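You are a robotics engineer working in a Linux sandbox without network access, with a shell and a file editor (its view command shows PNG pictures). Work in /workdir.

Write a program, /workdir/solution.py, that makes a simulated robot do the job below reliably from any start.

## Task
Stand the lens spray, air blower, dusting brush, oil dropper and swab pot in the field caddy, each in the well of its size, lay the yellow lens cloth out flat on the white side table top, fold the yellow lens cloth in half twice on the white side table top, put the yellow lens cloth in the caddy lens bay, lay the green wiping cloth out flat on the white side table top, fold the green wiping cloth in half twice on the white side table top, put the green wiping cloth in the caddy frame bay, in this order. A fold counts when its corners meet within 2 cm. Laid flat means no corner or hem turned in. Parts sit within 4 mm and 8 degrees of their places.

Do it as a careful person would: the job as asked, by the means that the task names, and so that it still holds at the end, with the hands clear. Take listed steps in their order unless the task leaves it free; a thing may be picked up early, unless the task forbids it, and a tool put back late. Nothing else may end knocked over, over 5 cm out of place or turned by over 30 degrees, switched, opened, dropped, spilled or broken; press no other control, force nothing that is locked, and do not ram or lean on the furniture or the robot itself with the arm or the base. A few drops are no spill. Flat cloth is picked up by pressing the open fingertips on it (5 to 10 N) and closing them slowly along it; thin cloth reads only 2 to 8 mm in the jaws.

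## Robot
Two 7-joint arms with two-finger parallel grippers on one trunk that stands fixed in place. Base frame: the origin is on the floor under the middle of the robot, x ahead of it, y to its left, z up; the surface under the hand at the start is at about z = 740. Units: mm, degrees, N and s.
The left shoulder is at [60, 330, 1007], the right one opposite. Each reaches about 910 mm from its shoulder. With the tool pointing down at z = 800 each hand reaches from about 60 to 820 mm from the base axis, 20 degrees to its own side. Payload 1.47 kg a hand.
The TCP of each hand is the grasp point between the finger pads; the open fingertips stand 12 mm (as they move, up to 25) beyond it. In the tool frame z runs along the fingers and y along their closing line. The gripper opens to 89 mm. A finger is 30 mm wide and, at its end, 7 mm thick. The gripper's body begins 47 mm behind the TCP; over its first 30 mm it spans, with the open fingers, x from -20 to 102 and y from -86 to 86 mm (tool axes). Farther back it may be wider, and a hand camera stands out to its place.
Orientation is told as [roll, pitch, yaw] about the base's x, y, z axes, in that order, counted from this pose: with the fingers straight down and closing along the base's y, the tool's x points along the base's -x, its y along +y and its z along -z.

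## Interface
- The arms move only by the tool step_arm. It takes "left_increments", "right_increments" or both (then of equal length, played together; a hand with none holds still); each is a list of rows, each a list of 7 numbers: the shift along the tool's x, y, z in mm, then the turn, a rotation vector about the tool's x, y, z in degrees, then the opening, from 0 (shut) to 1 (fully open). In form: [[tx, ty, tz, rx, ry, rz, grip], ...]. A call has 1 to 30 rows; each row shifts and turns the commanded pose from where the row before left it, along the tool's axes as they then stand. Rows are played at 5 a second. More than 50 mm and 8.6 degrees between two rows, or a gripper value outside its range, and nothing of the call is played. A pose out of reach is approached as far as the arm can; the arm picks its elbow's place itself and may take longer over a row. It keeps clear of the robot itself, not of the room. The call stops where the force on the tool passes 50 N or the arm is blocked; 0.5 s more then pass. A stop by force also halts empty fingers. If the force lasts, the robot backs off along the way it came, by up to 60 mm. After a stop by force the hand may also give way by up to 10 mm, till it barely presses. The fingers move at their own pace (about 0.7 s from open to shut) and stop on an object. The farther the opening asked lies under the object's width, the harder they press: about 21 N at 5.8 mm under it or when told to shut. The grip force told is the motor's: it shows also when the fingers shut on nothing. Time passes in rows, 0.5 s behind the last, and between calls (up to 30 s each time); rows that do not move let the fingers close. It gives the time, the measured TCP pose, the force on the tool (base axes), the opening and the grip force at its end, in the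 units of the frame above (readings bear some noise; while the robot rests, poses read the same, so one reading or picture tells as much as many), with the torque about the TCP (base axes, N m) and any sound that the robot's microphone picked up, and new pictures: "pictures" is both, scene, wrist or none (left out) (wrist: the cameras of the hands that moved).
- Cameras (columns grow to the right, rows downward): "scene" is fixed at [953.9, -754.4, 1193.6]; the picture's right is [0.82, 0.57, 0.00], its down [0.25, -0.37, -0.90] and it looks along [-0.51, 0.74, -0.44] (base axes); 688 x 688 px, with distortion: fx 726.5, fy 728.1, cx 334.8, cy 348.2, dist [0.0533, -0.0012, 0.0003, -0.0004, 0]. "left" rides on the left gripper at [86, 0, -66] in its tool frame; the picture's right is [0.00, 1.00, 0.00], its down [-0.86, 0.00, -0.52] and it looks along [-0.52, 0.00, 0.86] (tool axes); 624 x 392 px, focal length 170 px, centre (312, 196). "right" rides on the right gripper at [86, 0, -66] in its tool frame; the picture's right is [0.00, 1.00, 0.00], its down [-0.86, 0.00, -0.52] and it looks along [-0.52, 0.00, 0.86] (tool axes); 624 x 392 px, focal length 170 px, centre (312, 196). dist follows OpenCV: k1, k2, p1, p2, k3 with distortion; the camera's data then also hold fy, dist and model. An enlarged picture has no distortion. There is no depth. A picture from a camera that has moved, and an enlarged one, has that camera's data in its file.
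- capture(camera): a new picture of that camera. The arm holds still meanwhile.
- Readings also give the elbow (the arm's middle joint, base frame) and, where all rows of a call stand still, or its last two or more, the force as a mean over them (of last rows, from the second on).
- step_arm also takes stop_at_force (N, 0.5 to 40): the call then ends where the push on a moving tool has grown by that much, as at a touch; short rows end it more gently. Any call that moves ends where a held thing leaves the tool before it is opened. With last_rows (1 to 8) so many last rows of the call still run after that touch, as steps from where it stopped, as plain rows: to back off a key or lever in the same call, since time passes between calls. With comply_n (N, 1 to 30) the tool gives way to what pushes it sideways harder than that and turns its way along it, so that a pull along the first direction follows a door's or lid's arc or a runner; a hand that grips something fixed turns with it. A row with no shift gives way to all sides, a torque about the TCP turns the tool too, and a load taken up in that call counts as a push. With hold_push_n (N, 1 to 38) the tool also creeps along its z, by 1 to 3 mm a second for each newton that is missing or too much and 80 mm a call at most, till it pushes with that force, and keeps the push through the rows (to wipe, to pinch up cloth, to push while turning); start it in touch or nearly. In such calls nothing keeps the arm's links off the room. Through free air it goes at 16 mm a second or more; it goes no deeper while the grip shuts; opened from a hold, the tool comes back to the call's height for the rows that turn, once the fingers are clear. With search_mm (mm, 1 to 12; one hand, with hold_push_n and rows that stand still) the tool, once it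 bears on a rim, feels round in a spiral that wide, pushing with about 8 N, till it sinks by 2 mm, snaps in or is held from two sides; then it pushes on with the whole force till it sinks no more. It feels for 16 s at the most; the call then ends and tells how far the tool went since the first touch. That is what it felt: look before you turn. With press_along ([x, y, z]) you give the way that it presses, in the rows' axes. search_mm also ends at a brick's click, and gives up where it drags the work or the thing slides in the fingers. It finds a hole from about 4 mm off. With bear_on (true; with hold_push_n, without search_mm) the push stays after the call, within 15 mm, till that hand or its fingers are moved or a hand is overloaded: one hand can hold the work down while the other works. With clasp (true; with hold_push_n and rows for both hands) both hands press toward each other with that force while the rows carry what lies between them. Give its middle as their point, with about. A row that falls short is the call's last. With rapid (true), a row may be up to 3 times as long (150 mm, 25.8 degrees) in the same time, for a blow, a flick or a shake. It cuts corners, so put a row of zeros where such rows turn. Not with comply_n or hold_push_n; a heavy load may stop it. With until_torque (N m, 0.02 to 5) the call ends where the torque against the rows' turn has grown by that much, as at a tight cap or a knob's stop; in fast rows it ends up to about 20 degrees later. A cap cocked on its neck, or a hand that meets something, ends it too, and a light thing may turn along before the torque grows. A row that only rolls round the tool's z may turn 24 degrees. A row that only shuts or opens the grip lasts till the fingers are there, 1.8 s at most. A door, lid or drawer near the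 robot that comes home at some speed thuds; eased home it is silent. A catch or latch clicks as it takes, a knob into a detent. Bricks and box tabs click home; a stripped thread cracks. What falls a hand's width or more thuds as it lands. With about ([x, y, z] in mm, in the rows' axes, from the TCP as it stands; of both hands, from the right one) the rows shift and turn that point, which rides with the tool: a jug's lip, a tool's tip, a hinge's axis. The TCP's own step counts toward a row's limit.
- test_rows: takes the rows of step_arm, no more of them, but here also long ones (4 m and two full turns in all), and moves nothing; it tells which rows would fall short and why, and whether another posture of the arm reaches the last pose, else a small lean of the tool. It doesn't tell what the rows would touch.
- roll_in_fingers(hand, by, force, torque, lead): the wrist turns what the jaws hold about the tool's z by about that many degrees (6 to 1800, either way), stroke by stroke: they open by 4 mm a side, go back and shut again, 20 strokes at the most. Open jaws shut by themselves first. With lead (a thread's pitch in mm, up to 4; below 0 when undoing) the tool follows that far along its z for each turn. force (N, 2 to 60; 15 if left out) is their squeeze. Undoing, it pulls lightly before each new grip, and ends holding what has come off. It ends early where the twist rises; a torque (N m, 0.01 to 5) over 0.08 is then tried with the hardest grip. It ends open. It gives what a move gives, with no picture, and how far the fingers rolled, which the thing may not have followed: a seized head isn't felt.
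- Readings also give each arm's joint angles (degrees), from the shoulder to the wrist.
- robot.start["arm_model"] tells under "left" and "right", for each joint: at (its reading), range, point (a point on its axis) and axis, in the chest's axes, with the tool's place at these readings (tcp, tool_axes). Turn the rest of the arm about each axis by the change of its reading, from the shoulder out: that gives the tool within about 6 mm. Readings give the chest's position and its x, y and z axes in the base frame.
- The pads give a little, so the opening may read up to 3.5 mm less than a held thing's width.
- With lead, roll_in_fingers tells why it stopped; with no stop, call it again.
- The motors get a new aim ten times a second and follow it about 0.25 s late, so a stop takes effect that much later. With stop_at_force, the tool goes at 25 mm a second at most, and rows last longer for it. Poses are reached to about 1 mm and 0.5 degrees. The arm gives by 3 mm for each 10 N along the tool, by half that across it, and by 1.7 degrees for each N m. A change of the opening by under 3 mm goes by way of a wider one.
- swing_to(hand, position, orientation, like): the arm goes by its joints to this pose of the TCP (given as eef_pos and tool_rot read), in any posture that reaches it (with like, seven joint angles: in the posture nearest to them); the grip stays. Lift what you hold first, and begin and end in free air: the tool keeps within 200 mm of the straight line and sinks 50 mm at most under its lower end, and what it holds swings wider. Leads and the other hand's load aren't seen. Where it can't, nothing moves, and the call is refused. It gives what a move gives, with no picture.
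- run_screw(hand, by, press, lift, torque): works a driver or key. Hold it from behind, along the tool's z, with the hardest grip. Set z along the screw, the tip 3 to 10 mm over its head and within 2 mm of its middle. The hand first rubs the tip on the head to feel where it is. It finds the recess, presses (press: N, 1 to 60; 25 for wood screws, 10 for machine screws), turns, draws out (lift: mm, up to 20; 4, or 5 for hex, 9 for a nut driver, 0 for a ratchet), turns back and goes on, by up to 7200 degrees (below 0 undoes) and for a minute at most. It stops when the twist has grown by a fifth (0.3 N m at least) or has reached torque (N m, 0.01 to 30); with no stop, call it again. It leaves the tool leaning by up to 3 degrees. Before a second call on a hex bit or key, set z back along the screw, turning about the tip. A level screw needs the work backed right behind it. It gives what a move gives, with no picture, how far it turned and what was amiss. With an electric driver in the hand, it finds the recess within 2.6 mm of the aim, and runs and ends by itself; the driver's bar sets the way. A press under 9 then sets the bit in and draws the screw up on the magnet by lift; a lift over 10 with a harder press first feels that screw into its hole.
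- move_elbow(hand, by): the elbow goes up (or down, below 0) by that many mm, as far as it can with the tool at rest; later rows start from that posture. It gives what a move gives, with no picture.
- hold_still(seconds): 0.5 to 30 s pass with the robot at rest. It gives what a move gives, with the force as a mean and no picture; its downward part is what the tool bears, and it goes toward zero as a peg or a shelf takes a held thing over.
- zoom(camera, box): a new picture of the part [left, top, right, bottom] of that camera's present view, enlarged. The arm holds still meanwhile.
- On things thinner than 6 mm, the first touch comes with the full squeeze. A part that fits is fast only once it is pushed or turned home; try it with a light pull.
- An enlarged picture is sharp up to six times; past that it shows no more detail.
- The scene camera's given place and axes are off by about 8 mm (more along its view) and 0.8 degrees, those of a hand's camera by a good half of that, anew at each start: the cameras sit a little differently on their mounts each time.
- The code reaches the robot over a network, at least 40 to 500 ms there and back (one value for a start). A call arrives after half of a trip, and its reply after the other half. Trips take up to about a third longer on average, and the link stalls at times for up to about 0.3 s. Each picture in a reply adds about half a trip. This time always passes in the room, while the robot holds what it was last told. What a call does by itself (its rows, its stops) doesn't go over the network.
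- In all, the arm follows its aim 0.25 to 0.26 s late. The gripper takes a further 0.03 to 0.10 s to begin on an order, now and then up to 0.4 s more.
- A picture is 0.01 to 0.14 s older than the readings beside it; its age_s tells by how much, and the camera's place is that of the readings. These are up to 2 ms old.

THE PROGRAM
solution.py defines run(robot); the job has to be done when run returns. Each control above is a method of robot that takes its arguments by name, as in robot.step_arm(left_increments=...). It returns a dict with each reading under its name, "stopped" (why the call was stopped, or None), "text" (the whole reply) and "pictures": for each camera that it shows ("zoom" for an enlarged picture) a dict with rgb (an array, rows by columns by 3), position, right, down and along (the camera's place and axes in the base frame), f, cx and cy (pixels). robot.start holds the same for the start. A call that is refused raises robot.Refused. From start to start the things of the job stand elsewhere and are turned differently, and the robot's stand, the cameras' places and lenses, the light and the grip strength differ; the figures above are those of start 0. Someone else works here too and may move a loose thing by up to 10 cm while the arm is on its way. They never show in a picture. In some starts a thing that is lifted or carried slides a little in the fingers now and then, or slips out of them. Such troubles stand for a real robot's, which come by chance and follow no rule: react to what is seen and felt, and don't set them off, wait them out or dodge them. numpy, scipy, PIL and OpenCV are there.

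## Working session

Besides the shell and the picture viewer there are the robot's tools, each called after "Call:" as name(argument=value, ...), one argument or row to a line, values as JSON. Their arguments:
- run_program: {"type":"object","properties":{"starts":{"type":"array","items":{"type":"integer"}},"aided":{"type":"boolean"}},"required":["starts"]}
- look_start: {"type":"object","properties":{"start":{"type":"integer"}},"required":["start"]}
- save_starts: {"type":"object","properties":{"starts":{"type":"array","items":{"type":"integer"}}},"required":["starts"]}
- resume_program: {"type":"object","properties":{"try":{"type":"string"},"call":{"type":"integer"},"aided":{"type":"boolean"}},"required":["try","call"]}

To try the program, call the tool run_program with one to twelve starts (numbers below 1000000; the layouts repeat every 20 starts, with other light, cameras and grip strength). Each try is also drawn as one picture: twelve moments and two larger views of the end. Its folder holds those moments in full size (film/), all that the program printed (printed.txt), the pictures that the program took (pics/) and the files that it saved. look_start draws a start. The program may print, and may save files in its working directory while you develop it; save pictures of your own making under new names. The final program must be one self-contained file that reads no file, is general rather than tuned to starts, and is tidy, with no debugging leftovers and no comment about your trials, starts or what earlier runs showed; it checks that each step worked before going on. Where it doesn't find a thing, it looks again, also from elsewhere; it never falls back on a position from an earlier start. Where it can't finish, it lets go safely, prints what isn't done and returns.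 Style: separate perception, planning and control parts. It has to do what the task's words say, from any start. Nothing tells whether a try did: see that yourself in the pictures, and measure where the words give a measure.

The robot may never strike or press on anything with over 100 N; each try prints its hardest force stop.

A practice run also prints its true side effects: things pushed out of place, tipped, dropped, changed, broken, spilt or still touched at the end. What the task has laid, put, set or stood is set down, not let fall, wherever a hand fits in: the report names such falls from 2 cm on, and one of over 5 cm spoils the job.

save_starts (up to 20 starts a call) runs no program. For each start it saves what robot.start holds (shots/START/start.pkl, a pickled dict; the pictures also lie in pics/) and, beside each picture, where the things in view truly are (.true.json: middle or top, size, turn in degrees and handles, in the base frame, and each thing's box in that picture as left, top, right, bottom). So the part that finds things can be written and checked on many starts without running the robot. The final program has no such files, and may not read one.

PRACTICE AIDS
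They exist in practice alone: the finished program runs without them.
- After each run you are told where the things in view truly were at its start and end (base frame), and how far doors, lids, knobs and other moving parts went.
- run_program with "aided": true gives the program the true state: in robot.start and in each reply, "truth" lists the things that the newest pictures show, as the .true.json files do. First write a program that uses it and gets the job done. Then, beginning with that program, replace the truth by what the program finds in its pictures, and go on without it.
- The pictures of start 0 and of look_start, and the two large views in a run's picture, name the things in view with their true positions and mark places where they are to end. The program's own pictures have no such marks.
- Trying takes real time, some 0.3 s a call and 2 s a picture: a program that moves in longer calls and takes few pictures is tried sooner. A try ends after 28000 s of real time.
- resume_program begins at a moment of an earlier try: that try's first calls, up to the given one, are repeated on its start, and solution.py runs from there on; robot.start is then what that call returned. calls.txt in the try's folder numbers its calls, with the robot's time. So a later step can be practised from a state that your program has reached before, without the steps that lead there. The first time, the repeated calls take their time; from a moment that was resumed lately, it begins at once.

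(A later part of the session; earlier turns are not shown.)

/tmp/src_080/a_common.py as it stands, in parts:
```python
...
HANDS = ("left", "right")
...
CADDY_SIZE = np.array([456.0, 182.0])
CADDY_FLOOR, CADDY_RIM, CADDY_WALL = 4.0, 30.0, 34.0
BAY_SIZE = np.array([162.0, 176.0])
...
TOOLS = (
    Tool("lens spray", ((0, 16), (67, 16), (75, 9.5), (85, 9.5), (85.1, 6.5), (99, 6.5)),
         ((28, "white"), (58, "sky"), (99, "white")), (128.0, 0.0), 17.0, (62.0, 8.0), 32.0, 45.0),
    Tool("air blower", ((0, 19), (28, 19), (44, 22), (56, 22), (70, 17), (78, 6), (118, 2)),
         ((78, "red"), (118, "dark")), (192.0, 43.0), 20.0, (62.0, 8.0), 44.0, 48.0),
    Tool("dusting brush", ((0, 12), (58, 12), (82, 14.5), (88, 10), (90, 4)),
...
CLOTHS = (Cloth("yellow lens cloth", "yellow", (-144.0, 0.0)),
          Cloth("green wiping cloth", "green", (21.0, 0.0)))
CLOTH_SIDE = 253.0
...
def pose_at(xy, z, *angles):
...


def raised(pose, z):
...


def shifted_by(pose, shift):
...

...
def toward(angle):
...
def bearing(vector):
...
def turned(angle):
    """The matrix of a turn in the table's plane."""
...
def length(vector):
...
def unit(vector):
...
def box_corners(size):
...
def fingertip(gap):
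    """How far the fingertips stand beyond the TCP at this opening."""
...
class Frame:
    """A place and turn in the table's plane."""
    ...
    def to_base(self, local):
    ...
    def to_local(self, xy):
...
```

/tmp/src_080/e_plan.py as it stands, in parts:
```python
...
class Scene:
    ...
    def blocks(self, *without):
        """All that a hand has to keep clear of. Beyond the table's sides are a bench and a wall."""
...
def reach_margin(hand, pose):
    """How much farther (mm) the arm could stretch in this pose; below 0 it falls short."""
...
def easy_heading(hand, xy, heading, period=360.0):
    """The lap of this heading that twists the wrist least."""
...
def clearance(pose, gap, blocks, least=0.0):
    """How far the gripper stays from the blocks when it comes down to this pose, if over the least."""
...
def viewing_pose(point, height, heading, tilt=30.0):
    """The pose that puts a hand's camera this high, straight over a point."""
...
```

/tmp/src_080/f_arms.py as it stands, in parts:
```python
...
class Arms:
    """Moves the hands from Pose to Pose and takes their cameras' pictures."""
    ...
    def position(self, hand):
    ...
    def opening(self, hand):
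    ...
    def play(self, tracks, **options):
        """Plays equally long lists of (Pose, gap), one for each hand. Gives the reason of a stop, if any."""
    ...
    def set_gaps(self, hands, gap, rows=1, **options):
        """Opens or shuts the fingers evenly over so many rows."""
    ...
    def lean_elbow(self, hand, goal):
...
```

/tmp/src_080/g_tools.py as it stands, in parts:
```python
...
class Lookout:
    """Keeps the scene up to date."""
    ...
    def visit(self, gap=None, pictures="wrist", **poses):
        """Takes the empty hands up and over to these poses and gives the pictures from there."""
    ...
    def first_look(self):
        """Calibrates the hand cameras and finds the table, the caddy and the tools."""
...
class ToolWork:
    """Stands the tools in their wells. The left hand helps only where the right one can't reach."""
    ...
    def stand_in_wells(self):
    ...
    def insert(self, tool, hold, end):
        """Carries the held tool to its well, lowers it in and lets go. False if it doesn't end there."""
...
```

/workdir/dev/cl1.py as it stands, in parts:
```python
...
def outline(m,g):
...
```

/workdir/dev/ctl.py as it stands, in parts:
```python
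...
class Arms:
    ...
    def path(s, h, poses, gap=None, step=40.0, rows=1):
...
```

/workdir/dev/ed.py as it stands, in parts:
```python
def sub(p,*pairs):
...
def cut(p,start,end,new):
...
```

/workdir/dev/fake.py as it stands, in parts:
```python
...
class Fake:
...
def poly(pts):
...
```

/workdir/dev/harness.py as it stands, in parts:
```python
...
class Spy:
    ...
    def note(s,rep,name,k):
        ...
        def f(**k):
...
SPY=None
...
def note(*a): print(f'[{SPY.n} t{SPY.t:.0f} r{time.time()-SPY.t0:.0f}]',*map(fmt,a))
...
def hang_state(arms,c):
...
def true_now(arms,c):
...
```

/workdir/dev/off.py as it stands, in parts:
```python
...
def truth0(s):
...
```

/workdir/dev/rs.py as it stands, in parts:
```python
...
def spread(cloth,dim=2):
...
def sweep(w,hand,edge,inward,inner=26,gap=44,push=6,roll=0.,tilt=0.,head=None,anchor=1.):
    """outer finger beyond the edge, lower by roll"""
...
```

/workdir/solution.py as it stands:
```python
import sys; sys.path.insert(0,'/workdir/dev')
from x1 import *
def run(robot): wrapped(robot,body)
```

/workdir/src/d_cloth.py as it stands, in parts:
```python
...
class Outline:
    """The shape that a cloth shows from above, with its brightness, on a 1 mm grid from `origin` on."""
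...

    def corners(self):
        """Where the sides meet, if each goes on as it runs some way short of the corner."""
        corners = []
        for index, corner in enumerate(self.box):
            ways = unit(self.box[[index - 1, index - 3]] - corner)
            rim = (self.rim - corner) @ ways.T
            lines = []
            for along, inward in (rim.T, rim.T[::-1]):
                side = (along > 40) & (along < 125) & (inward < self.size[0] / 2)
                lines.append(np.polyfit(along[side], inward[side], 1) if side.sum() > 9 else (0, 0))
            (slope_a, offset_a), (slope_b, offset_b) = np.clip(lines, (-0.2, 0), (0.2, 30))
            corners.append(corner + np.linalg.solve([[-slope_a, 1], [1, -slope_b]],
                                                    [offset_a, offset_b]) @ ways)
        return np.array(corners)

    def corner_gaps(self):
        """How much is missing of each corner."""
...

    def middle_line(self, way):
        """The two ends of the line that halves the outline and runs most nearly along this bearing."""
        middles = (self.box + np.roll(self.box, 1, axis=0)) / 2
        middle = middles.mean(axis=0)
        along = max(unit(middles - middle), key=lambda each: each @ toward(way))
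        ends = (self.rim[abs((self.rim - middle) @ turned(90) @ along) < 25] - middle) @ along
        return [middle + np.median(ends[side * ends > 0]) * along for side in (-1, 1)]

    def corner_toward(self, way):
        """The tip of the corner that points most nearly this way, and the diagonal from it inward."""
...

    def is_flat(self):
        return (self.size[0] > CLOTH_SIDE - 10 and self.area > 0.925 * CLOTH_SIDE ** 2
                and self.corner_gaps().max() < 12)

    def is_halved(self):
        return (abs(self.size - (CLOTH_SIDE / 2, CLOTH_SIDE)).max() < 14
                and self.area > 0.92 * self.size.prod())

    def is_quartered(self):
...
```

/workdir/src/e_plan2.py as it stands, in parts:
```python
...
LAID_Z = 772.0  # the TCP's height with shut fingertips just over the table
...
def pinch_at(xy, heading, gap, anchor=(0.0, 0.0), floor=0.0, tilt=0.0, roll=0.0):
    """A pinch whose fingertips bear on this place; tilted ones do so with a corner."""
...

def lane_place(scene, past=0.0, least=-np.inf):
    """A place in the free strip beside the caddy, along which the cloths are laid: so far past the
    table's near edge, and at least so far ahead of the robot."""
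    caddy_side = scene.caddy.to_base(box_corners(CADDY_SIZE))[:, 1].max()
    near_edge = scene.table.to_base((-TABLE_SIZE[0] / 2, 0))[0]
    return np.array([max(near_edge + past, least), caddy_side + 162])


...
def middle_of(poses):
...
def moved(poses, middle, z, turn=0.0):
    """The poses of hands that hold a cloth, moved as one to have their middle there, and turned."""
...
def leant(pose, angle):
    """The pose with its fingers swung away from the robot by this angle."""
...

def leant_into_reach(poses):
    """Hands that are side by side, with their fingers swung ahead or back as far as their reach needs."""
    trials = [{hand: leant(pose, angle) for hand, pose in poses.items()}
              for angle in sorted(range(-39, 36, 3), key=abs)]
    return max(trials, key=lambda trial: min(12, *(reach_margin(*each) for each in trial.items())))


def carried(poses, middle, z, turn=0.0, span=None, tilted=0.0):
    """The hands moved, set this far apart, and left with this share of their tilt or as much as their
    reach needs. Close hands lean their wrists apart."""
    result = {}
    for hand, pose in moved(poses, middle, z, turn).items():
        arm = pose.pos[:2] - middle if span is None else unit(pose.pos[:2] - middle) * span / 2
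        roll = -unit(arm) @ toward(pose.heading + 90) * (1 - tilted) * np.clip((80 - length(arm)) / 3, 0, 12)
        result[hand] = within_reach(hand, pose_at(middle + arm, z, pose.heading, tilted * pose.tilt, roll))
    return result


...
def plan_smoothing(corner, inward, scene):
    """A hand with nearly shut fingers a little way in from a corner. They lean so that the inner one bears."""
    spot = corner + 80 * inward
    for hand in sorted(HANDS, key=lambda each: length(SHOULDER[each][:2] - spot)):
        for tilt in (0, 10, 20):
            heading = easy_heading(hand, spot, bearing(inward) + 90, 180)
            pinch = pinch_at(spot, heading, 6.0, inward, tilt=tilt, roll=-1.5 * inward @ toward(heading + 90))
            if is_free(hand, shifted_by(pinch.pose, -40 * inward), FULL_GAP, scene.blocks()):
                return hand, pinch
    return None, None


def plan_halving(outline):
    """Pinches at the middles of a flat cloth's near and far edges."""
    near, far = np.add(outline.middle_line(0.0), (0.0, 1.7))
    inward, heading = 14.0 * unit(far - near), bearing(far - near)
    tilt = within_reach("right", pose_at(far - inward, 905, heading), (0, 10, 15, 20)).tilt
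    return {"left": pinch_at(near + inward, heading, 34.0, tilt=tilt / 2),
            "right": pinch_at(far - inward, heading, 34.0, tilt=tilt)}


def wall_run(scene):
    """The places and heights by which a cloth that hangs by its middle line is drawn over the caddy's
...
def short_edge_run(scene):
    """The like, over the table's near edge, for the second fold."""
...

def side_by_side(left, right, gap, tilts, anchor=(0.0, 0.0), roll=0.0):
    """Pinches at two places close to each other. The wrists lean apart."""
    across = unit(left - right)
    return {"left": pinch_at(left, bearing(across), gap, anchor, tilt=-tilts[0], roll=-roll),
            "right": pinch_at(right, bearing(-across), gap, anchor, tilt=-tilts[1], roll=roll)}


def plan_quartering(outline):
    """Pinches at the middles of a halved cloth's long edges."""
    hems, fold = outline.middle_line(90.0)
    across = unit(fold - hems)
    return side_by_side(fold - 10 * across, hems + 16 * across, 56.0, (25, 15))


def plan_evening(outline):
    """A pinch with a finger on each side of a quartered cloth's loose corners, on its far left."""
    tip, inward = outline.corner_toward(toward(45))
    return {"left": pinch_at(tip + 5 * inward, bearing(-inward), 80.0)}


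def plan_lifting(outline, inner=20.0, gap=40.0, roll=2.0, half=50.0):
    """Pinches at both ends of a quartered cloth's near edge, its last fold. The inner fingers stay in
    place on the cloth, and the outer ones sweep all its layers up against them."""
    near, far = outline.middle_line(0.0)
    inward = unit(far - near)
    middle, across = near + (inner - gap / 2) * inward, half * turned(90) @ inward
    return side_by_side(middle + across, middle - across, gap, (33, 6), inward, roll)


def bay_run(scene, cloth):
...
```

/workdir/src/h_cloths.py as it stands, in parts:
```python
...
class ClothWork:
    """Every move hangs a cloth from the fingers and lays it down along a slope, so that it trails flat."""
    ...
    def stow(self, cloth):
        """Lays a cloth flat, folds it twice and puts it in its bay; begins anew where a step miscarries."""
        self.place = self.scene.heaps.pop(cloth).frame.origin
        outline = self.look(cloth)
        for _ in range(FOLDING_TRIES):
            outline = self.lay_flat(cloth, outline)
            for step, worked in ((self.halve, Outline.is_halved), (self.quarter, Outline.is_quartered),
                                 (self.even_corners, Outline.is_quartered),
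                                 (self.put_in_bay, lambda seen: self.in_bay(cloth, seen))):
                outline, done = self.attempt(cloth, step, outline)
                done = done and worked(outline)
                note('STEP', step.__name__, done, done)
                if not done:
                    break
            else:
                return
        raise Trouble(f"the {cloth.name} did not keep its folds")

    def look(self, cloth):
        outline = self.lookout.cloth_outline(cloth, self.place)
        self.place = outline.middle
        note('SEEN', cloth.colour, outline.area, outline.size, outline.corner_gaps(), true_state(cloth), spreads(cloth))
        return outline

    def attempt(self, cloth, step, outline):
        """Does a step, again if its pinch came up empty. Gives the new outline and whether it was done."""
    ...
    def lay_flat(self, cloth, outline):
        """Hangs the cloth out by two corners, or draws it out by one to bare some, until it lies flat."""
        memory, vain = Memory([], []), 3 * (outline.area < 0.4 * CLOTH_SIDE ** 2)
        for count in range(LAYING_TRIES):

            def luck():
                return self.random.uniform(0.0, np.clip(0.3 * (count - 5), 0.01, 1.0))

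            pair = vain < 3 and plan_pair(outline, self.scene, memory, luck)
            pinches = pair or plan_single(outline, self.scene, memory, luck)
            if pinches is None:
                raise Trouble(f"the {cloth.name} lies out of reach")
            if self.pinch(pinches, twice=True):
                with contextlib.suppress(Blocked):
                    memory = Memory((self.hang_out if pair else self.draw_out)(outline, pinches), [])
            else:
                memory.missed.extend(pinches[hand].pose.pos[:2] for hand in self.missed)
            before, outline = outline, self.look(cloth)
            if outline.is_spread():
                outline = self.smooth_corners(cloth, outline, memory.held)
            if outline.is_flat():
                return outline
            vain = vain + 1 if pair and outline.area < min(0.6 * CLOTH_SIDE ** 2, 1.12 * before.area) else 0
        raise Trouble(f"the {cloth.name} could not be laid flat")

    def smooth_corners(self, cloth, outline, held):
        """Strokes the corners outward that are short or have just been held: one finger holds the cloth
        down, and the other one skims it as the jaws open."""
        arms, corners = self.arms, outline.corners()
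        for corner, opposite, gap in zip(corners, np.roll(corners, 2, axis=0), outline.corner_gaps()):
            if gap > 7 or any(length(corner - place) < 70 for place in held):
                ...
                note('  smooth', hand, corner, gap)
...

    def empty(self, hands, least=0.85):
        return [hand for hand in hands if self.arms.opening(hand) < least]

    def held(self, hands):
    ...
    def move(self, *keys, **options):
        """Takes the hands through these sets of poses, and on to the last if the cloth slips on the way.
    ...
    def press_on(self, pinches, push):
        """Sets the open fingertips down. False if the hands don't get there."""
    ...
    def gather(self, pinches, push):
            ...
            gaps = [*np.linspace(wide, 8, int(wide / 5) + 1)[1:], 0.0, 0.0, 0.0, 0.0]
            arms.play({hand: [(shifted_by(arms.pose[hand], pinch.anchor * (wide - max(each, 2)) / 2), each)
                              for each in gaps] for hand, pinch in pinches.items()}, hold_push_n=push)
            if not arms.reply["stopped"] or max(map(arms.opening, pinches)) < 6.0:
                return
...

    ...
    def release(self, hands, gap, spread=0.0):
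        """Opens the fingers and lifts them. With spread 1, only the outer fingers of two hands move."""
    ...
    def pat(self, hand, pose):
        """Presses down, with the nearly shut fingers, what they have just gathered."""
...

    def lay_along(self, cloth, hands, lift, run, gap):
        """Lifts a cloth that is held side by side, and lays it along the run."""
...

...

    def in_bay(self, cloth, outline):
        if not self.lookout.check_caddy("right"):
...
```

```bash
cd /workdir; cat > /tmp/e1.py <<'E'
import sys; sys.path.insert(0,'/workdir/dev')
from ed import *
cut('src/d_cloth.py','    def corners(self):','    def middle_line','''    def corners(self):
        """The points of the rim that reach farthest toward the corners of its box."""
        return self.rim[(self.rim @ unit(self.box - self.box.mean(axis=0)).T).argmax(axis=0)]

''')
cut('src/d_cloth.py','    def is_flat(self):','    def is_halved','''    def is_flat(self):
        """A corner or hem that is turned in shortens a side or a diagonal."""
        corners = self.corners()
        return (length(corners - np.roll(corners, 1, axis=0)).min() > CLOTH_SIDE - 21
                and length(corners[:2] - corners[2:]).min() > 1.325 * CLOTH_SIDE
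                and self.area > 0.945 * CLOTH_SIDE ** 2)

''')
sub('src/h_cloths.py',("outline.corner_gaps(), true_state","length(outline.corners() - outline.box), true_state"),
 ("outline = self.smooth_corners(cloth, outline, memory.held)","outline = self.smooth_corners(cloth, outline)"))
cut('src/h_cloths.py','    def smooth_corners','    def empty','''    def smooth_corners(self, cloth, outline):
        """Strokes the short corners outward: one finger holds the cloth down, and the other one skims
        it as the jaws open."""
        arms, short = self.arms, length(outline.corners() - outline.box) > 10 + 4 * outline.is_flat()
        for corner in outline.box[short]:
            hand, pinch = plan_smoothing(corner, unit(outline.middle - corner), self.scene)
            note('  smooth', hand, corner)
            if hand and self.press_on({hand: pinch}, 5.0):
                pose, gaps = arms.pose[hand], (*np.linspace(pinch.gap, 86, 12)[1:], 86)
                arms.play({hand: [(raised(shifted_by(pose, pinch.anchor * (pinch.gap - gap) / 2),
                                          pose.pos[2] + fingertip(gap) - fingertip(pinch.gap)), gap)
                                  for gap in gaps]}, hold_push_n=5.0)
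                arms.go(hand, raised(arms.pose[hand], 850))
        return self.look(cloth) if short.any() else outline

''')
sub('src/h_cloths.py',('''            arms.play({hand: [(shifted_by(arms.pose[hand], pinch.anchor * (wide - max(each, 2)) / 2), each)
                              for each in gaps] for hand, pinch in pinches.items()}, hold_push_n=push)
''','''            arms.play({hand: sweep(arms.pose[hand], pinch, wide, gaps) for hand, pinch in pinches.items()},
                      hold_push_n=push)
'''))
cut('src/h_cloths.py','    def lay_along','    def in_bay','''    def lay_along(self, hands, lift, run, gap, cloth):
        """Lifts a cloth that is held by a line across the lane, and lays it away from the robot."""
        poses = self.held(hands)
        turn = self.scene.caddy.angle - 90 - poses["right"].heading
        keys = [moved(poses, middle_of(poses) + (ahead, 0), z, share * turn) for ahead, z, share in lift]
        keys += [moved(poses, place, z, turn) for place, z in run]
        keys = [leant_to_fit(key, self.scene.blocks(), gap) for key in keys]
        self.move(*keys[:len(lift) + 1], step=32, rest=2)
        note('  hangs', hang_state(self.arms, cloth), [key["right"].roll for key in keys])
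        self.move(*keys[len(lift) + 1:], step=30)
        self.release(hands, gap)
        self.place = run[-1][0] + 45 * unit(run[0][0] - run[-1][0])

    def quarter(self, cloth, outline):
        """Folds the halved cloth in the same way across."""
        if not self.pinch(plan_quartering(outline), push=10.0, in_turn=True):
            return False
        self.lay_along(HANDS, ((0, 850, 0), (0, 915, 0.5)), short_edge_run(self.scene), 20.0, cloth)
        return True

    def put_in_bay(self, cloth, outline, **k):
        """Lifts the quartered cloth by its last fold and lays it in its bay."""
        if not self.pinch(plan_lifting(outline, **k), push=6.0):
            return False
        lift = ((-10, 815, 0), (-55, 890, 0.3), (-60, 935, 0.6))
        self.lay_along(["right"], lift, bay_run(self.scene, cloth), 16.0, cloth)
        return True

''')
cut('src/e_plan2.py','def leant_into_reach','def carried','''def leant_to_fit(poses, blocks, gap):
    """Hands that are side by side, with their fingers swung ahead or back as far as reach and room need."""
    def fit(trial):
        return min(min(reach_margin(hand, pose) / 2, clearance(pose, gap, blocks), 6) for hand, pose in trial.items())

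    trials = [{hand: leant(pose, angle) for hand, pose in poses.items()}
              for angle in sorted(range(-39, 36, 3), key=abs)]
    return next((trial for trial in trials if fit(trial) == 6), None) or max(trials, key=fit)


''')
sub('src/e_plan2.py',('def lane_place','''def sweep(pose, pinch, wide, gaps):
    """The steps by which jaws that are this wide go through the gaps. The finger on the anchor's side
    stays in place, and the lower one keeps its height."""
    way = np.r_[pinch.anchor, -abs(np.sin(np.radians(pinch.pose.roll)))]
    return [(pose._replace(pos=pose.pos + way * (wide - max(gap, 2)) / 2), gap) for gap in gaps]


def lane_place'''),
("np.add(outline.middle_line(0.0), (0.0, 1.7))","np.add(outline.middle_line(0.0), (0.0, -1.0))"),
("spot = corner + 80 * inward","spot = corner + 84 * inward"))
cut('src/e_plan2.py','def side_by_side',None,'''def plan_quartering(outline):
    """Pinches at the middles of a halved cloth's long edges. The wrists lean apart."""
    hems, fold = np.add(outline.middle_line(90.0), (-3.0, 0.0))
    across = unit(fold - hems)
    return {"left": pinch_at(fold - 9 * across, bearing(across), 56.0, tilt=-25),
            "right": pinch_at(hems + 18 * across, bearing(-across), 56.0, tilt=-15)}


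def plan_lifting(outline, off=8.0):
    """A pinch round a quartered cloth's far edge, its last fold. The inner finger stays in place well
    in on the cloth, and the outer one, which is lower, sweeps all its layers up against it."""
    near, far = outline.middle_line(0.0)
    inward = unit(near - far)
    right = turned(90) @ inward
    return {"right": pinch_at(far + 9 * inward + off * right, bearing(right), 50.0, inward, roll=-5.0)}


def bay_run(scene, cloth):
    """The places and heights by which a hanging, quartered cloth is drawn over the near wall of its bay."""
    stations = ((-30, 935), (-30, 890), (20, 855), (70, 808), (100, 788), (130, LAID_Z + CADDY_FLOOR + 1))
    return [(scene.caddy.to_base(np.add(cloth.bay, (past - BAY_SIZE[0] / 2, 0))), z) for past, z in stations]
''')
sub('src/h_cloths.py',("                                 (self.even_corners, Outline.is_quartered),\n",""))
E
python3 /tmp/e1.py; sed -n 112,125p src/a_common.py
cat > dev/x2.py <<'E'
from rs import *
import harness, random
def flo(w,o): return CADDY_FLOOR*(abs(w.scene.caddy.to_local(o.middle))<CADDY_SIZE/2).all()
def free(w,pin,least=2.): return reach_margin('right',pin.pose)>5 and clearance(pin.pose,pin.gap,w.scene.blocks())>=least
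def push_in(w,o,edge,n,P,G,drop=5.,push=4.):
    """edge: point on the edge, n inward"""
    arms=w.arms
    for out in (7,4,1,-3):
        mid=edge+(G/2-out)*n; h=easy_heading('right',mid,bearing(n)+90,180)
        if h>60: h-=180 if reach_margin('right',pose_at(mid,770,h-180))>20 else 0
        roll=np.degrees(drop/(G+7))*(n@toward(h+90)); pin=pinch_at(mid-22*np.sin(np.radians(abs(roll)))*n,h,G,n,flo(w,o),roll=roll)
        pin=pin._replace(pose=raised(pin.pose,pin.pose.pos[2]+3))
        if free(w,pin): break
    else: note('  no room'); return
    if not w.press_on({'right':pin},push): return
    z0=arms.position('right')[2]-fingertip(G)-flo(w,o); to=G-out-P; p=arms.pose['right']
    tr=[(raised(q,q.pos[2]+.7*(fingertip(g)-fingertip(G))),g) for q,g in sweep(p,pin,G,[*np.linspace(G,to,8)[1:],to,to,to])]
    arms.play({'right':tr},hold_push_n=push); note('  pushed',out,h,z0,arms.opening('right'),to)
    p=arms.pose['right']; arms.play({'right':[(raised(q,q.pos[2]+k),g) for (q,g),k in zip(sweep(p,pin,to,[to+5,to+10,to+10,to+10]),(1,3,20,50))]})
def XY(w,c,o,P=13,G=70.,order=1):
    i=(o.box@toward(-135)).argmax(); W=unit(o.box[[i-1,i-3]]-o.box[i]); W=W[np.argsort(-W[:,0])]; L=(o.rim-o.box[i])@W.T
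    ext=np.array([L[L[:,1]<45,0].min(),L[L[:,0]<45,1].min()])
    for k in (0,1)[::order]: push_in(w,o,o.box[i]+ext[k]*W[k]+(ext[1-k]+15)*W[1-k],W[k],P,G)
def D(w,c,o,P=20,G=70.):
    tip,inward=o.corner_toward(toward(-135)); push_in(w,o,tip-3*inward,inward,P,G)
def E(w,c,o,depth=5.,to=24.):
    tip,inward=o.corner_toward(toward(-135))
    for G in (80,70,60,52):
        pin=pinch_at(tip+depth*inward,bearing(inward),G,floor=flo(w,o))
        if free(w,pin): break
    else: note('  no room'); return
    P={'right':pin}
    if not w.press_on(P,3.): return
    w.arms.set_gaps(P,to,10,hold_push_n=3.); w.release(P,G); note('  unpatted',G,harness.true_now(w.arms,c)); w.pat('right',pin.pose)
TR=dict(XY=(XY,{}),XYs=(XY,dict(G=45.)),XYb=(XY,dict(P=20,order=-1)),D=(D,{}),E=(E,{}),Eb=(E,dict(depth=14.,to=24.)))
def treat(w,c,o,where):
    a=random.choice(['XY','XY','XYs','XYb','D','Eb']); b=random.choice(['E','Eb'] if a[0]!='E' else ['D','XY'])
    for name in (a,b):
        C0=corners(c).copy(); f,k=TR[name]; f(w,c,o,**k); o=w.look(c); note('TR',name,where,c.colour,C0,corners(c))
        if name==a and spread(c)<12: break
    return o
def series(w,c):
    o=w.look(c); o=w.lay_flat(c,o)
    for step,ok in ((w.halve,Outline.is_halved),(w.quarter,Outline.is_quartered)):
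        o,done=w.attempt(c,step,o); note('STEP',step.__name__,done,ok(o))
        if not (done and ok(o)) or (step==w.quarter and spread(c)>48): return False
    o=treat(w,c,o,'tab'); off=random.choice((8.,20.)); C0=corners(c).copy()
    o,done=w.attempt(c,functools.partial(w.put_in_bay,off=off),o); note('STEP put_in_bay',done,w.in_bay(c,o)); note('TR','P%d'%off,'carry',c.colour,C0,corners(c),w.scene.caddy.to_local(o.box)-c.bay)
    if spread(c)<60: treat(w,c,o,'bay')
    return True
def body(robot):
    lib.LAYING_TRIES=8
    arms=Arms(robot); lo=Lookout(arms); w=ClothWork(arms,lo); lo.first_look(); ToolWork(arms,lo).stand_in_wells()
    for c in CLOTHS[::-1]:
        w.place=lo.scene.heaps.pop(c).frame.origin
        while time.time()-harness.SPY.t0<1700:
            try:
                if series(w,c): break
            except Trouble as t: note('TROUBLE',t)
E
cat > /tmp/t8.py <<'E'
import sys; sys.path.insert(0,'/workdir/dev')
from fake import *
import x2, harness, types
harness.SPY=types.SimpleNamespace(n=0,t0=time.time(),T={},t=0)
def nt(*a):
    if a[0].strip() in ('no room','hangs','pushed','unpatted','not reached') and len(sys.argv)>1: print(*map(harness.fmt,a))
x2.note=lib.note=nt; x2.spread=lambda c:20; x2.corners=lambda c:np.zeros((4,3)); lib.hang_state=lambda *a:0; Arms.look=lambda *a:None
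for n in ([int(a) for a in sys.argv[1:]] or (0,1,4,5,8,10)):
    R=Fake(n); T=truth0(n); arms=Arms(R); lo=Lookout(arms); sc=lo.scene; tb=np.array(T['white side table top']['top'][:2]); sc.table=Frame(tb,0); sc.caddy=Frame(tb+(-22,-275),0); sc.seated=set(TOOLS)
    side={h:np.sign(arms.pose[h].heading) for h in HANDS}
    arms.go("left", pose_at((500,280), 1020, 150*side['left'])); arms.lean_elbow("left",42); R.maxy=0; lo.visit(left=pose_at((460,270),980,0),right=pose_at((440,-110),980,0))
    near=lane_place(sc); w=ClothWork(arms,lo); t0=time.time()
    for c,h in zip(CLOTHS,((-143,215),(5,224))):
        nr=lane_place(sc,30,310); w.place=tb+h; q=short_edge_run(sc)[-1][0]
        seq=[poly(tb+h+np.array([[-80,20],[0,60],[70,30],[60,-50],[-20,-50]])),poly(nr+np.array([[30,170],[190,110],[275,-105],[70,-30]])),
             poly(near+np.array([[85,125],[290,125],[330,80],[330,-80],[290,-125],[85,-125]])),poly(near+(185,0)+box_corners(253)),poly(wall_run(sc)[-1][0]-(0,45)+box_corners((253,126))),
             *[poly(q-(45,0)+box_corners(128))]*3,*[poly(sc.caddy.to_base(c.bay)+(6,0)+box_corners(128))]*3]
        def look(cloth,place):
            by=sc.caddy.to_local(place)[1]<91; hand,other=HANDS[::-1] if by else HANDS; lo.visit(None,'none',**{hand:viewing_pose(place,290 if by else 370,0,10),other:PARK[other]}); return seq.pop(0)
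        lo.cloth_outline=look; lo.check_caddy=lambda h:True; print(x2.series(w,c),len(seq),end=' ')
    print(n,tb,"lean",round(R.ml),'calls',R.n,'max elbow y',round(R.maxy),"j6",round(R.j6),len(R.warn),R.warn[:1],R.warn[-1:],round(time.time()-t0))
E
python3 /tmp/t8.py; python3 /tmp/t8.py 1 8; cat solution.py; cat dev/rs.py | head -30
```

```text
    return vector / np.maximum(length(vector), 1e-9)[..., None]


def at_height(xy, z):
    xy = np.asarray(xy, float)[..., :2]
    return np.concatenate([xy, np.full(xy.shape[:-1] + (1,), float(z))], axis=-1)


def box_corners(size):
    return np.array([[1, 1], [-1, 1], [-1, -1], [1, -1]]) * np.asarray(size, float) / 2


def tool_axes(heading, tilt, roll=0.0):
    return Rotation.from_euler("ZYX", [heading, -tilt, 180.0 + roll], degrees=True).as_matrix()
  hangs 0
  hangs 0 (-0.00 -0.00 -0.00 -0.00 -0.00 -0.00 -0.00)
  unpatted 80 
import sys; sys.path.insert(0,'/workdir/dev')
from x1 import *
def run(robot): wrapped(robot,body)
from harness import *
import harness, glob
def setup(robot,run):
    L=pickle.load(open(glob.glob(f'/workdir/runs/{run}*')[0]+'/log.pkl','rb'))
    arms=Arms(robot); arms.mounts.update(L['mounts']); lo=Lookout(arms); sc=lo.scene
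    T={t['name']:t for t in L['log'][0]['rep']['truth']}; tb=np.array(T['white side table top']['top'][:2])
    sc.table=Frame(tb,0); sc.caddy=Frame(tb+(-22,-275),0); sc.seated=set(TOOLS)
    for h in HANDS: arms.gap[h]=arms.opening(h)
    return arms,lo,ClothWork(arms,lo)
def tc(cloth): return corners(cloth)
def spread(cloth,dim=2):
    C=tc(cloth)[:,:dim]; return max(length(a-b) for a in C for b in C)
def peek(arms,hand,p,r=90):
    p=np.array(p,float); p=np.r_[p,760][:3]
    return arms.look(hand,[p+(a,b,c) for a in(-r,r) for b in(-r,r) for c in(-r/2,r/2)])
def scene_peek(robot,p,r=120):
    pic=robot.start['pictures'].get('scene') or pickle.load(open('/workdir/shots/0/start.pkl','rb'))['pictures']['scene']
    d=np.array(p,float)-pic['position']; z=d@pic['along']; u=pic['cx']+pic['f']*(d@pic['right'])/z; v=pic['cy']+pic['f']*(d@pic['down'])/z; k=pic['f']*r/z
    robot.zoom(camera='scene',box=[int(max(u-k,0)),int(max(v-k,0)),int(min(u+k,687)),int(min(v+k,687))])
def bull(w,hand,tip,inward,inner=26,gap=44,push=6,both=False,head=None):
    """outer finger on the table beyond tip; inner finger on the cloth"""
    P=tip+inward*(inner-gap/2); H=easy_heading(hand,P,bearing(inward)+90,180) if head is None else head
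    return w.pinch({hand:Pinch(pose_at(P,PINCH_Z,H),gap,np.zeros(2) if both else inward)},push=push)
def sweep(w,hand,edge,inward,inner=26,gap=44,push=6,roll=0.,tilt=0.,head=None,anchor=1.):
    """outer finger beyond the edge, lower by roll"""
    H=easy_heading(hand,edge,bearing(inward)+90,180) if head is None else head
    sgn=np.sign(toward(H-90)@-inward)   # +y finger is the outer one
    P=edge+inward*(inner-gap/2)-inward*22*np.sin(np.radians(roll))-toward(H)*22*np.sin(np.radians(tilt))
    return w.pinch({hand:Pinch(pose_at(P,PINCH_Z,H,tilt,sgn*roll),gap,anchor*inward)},push=push)Traceback (most recent call last):
  File "/tmp/t8.py", line 20, in <module>
    lo.cloth_outline=look; lo.check_caddy=lambda h:True; print(x2.series(w,c),len(seq),end=' ')
                                                               ~~~~~~~~~^^^^^
  File "/workdir/dev/x2.py", line 47, in series
    o=treat(w,c,o,'tab'); off=random.choice((8.,20.)); C0=corners(c).copy()
  File "/workdir/dev/x2.py", line 39, in treat
    C0=corners(c).copy(); f,k=TR[name]; f(w,c,o,**k); o=w.look(c); note('TR',name,where,c.colour,C0,corners(c))
                                        ~^^^^^^^^^^^
  File "/workdir/dev/x2.py", line 25, in D
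    tip,inward=o.corner_toward(toward(-135)); push_in(w,o,tip-3*inward,inward,P,G)
                                              ~~~~~~~^^^^^^^^^^^^^^^^^^^^^^^^^^^^^
  File "/workdir/dev/x2.py", line 17, in push_in
    tr=[(raised(q,q.pos[2]+.7*(fingertip(g)-fingertip(G))),g) for q,g in sweep(p,pin,G,[*np.linspace(G,to,8)[1:],to,to,to])]
                                                                         ~~~~~^^^^^^^^^^^^^^^^^^^^^^^^^^^^^^^^^^^^^^^^^^^^^
  File "/workdir/dev/rs.py", line 26, in sweep
    H=easy_heading(hand,edge,bearing(inward)+90,180) if head is None else head
      ~~~~~~~~~~~~^^^^^^^^^^^^^^^^^^^^^^^^^^^^^^^^^^
  File "/workdir/src/e_plan.py", line 95, in easy_heading
    ahead = bearing(np.asarray(xy)[:2] - SHOULDER[hand][:2])
                    ~~~~~~~~~~~~~~^^^^
IndexError: too many indices for array: array is 0-dimensional, but 1 were indexed
Traceback (most recent call last):
  File "/tmp/t8.py", line 20, in <module>
    lo.cloth_outline=look; lo.check_caddy=lambda h:True; print(x2.series(w,c),len(seq),end=' ')
                                                               ~~~~~~~~~^^^^^
  File "/workdir/dev/x2.py", line 47, in series
    o=treat(w,c,o,'tab'); off=random.choice((8.,20.)); C0=corners(c).copy()
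  File "/workdir/dev/x2.py", line 39, in treat
    C0=corners(c).copy(); f,k=TR[name]; f(w,c,o,**k); o=w.look(c); note('TR',name,where,c.colour,C0,corners(c))
                                        ~^^^^^^^^^^^
  File "/workdir/dev/x2.py", line 25, in D
    tip,inward=o.corner_toward(toward(-135)); push_in(w,o,tip-3*inward,inward,P,G)
                                              ~~~~~~~^^^^^^^^^^^^^^^^^^^^^^^^^^^^^
  File "/workdir/dev/x2.py", line 17, in push_in
    tr=[(raised(q,q.pos[2]+.7*(fingertip(g)-fingertip(G))),g) for q,g in sweep(p,pin,G,[*np.linspace(G,to,8)[1:],to,to,to])]
                                                                         ~~~~~^^^^^^^^^^^^^^^^^^^^^^^^^^^^^^^^^^^^^^^^^^^^^
  File "/workdir/dev/rs.py", line 26, in sweep
    H=easy_heading(hand,edge,bearing(inward)+90,180) if head is None else head
      ~~~~~~~~~~~~^^^^^^^^^^^^^^^^^^^^^^^^^^^^^^^^^^
  File "/workdir/src/e_plan.py", line 95, in easy_heading
    ahead = bearing(np.asarray(xy)[:2] - SHOULDER[hand][:2])
                    ~~~~~~~~~~~~~~^^^^
IndexError: too many indices for array: array is 0-dimensional, but 1 were indexed
```

```bash
cd /workdir; sed -i 's/^import harness, random/import harness, random\nsweep=lib.sweep/' dev/x2.py; python3 /tmp/t8.py; python3 /tmp/t8.py 1 8
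```

```text
True 0 True 0 0 [610.  98.] lean -26 calls 205 max elbow y 243 j6 18 0 [] [] 5
True 0 True 0 1 [660.  98.] lean -21 calls 217 max elbow y 244 j6 23 0 [] [] 6
True 0 True 0 4 [560. 198.] lean -29 calls 246 max elbow y 244 j6 21 0 [] [] 8
True 0 True 0 5 [560.  98.] lean -25 calls 243 max elbow y 283 j6 18 1 [(88, 'right', array([383.,   1., 943.]), array([-39.,   9.,  86., 125.,  -9.,  53.,  52.]))] [(88, 'right', array([383.,   1., 943.]), array([-39.,   9.,  86., 125.,  -9.,  53.,  52.]))] 8
True 0 True 0 8 [510.  99.] lean -27 calls 230 max elbow y 268 j6 16 0 [] [] 7
True 0 True 0 10 [510. 148.] lean -26 calls 236 max elbow y 243 j6 17 0 [] [] 7
  hangs 0
  hangs 0 (-0.00 -0.00 -0.00 -0.00 -0.00 -0.00 -0.00)
  pushed 7 -45.00 750.00 43.00 43.00
  unpatted 80 
  hangs 0 (-5.00 -5.00 -5.00 -5.00 -5.00 -5.00 -5.00 -5.00 -5.00)
  no room
  pushed -3 -45.00 750.00 53.00 53.00
True 0   hangs 0
  hangs 0 (-0.00 -0.00 -0.00 -0.00 -0.00 -0.00 -0.00)
  pushed 7 -45.00 750.00 43.00 43.00
  unpatted 80 
  hangs 0 (-5.00 -5.00 -5.00 -5.00 -5.00 -5.00 -5.00 -5.00 16.00)
  pushed -3 -45.00 750.00 53.00 53.00
  no room
True 0 1 [660.  98.] lean -12 calls 192 max elbow y 244 j6 23 0 [] [] 6
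  hangs 0
  hangs 0 (0.00 0.00 -18.59 -30.87 -18.59 0.00 0.00)
  pushed 7 -90.00 750.00 50.00 50.00
  pushed 7 -0.00 750.00 50.00 50.00
  unpatted 80 
  hangs 0 (-5.00 -5.00 -5.00 -5.00 -5.00 -5.00 -5.00 -5.00 -5.00)
  pushed 4 -90.00 750.00 53.00 53.00
  pushed 1 0.00 750.00 56.00 56.00
  no room
True 0   hangs 0
  hangs 0 (0.00 0.00 -18.59 -30.87 -18.59 0.00 0.00)
  pushed 7 -0.00 750.00 43.00 43.00
  pushed 7 -90.00 750.00 43.00 43.00
  unpatted 80 
  hangs 0 (-5.00 -5.00 -5.00 -5.00 -5.00 -5.00 -5.00 -5.00 16.00)
  pushed 4 -90.00 750.00 53.00 53.00
  pushed 1 0.00 750.00 56.00 56.00
  no room
True 0 8 [510.  99.] lean -36 calls 234 max elbow y 268 j6 16 0 [] [] 7
```

```bash
cd /workdir; python3 - <<'E'
import sys; sys.path.insert(0,'dev')
from ed import *
sub('src/e_plan2.py',("def bay_run(scene, cloth):","def bay_run(scene, cloth, off=8.0):"),("(past - BAY_SIZE[0] / 2, 0)","(past - BAY_SIZE[0] / 2, 9 - off)"))
sub('src/h_cloths.py',("bay_run(self.scene, cloth), 16.0","bay_run(self.scene, cloth, **k), 16.0"))
sub('dev/x2.py',("(80,70,60,52)","(80,70,60,52,44)"))
E
printf "import sys; sys.path.insert(0,'/workdir/dev')\nfrom x2 import *\ndef run(robot): wrapped(robot,body)\n" > solution.py; python3 /tmp/t8.py 4 | tail -3
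```

```text
  pushed 1 0.00 750.00 56.00 56.00
  no room
True 0 4 [560. 198.] lean -26 calls 241 max elbow y 244 j6 20 0 [] [] 8
```

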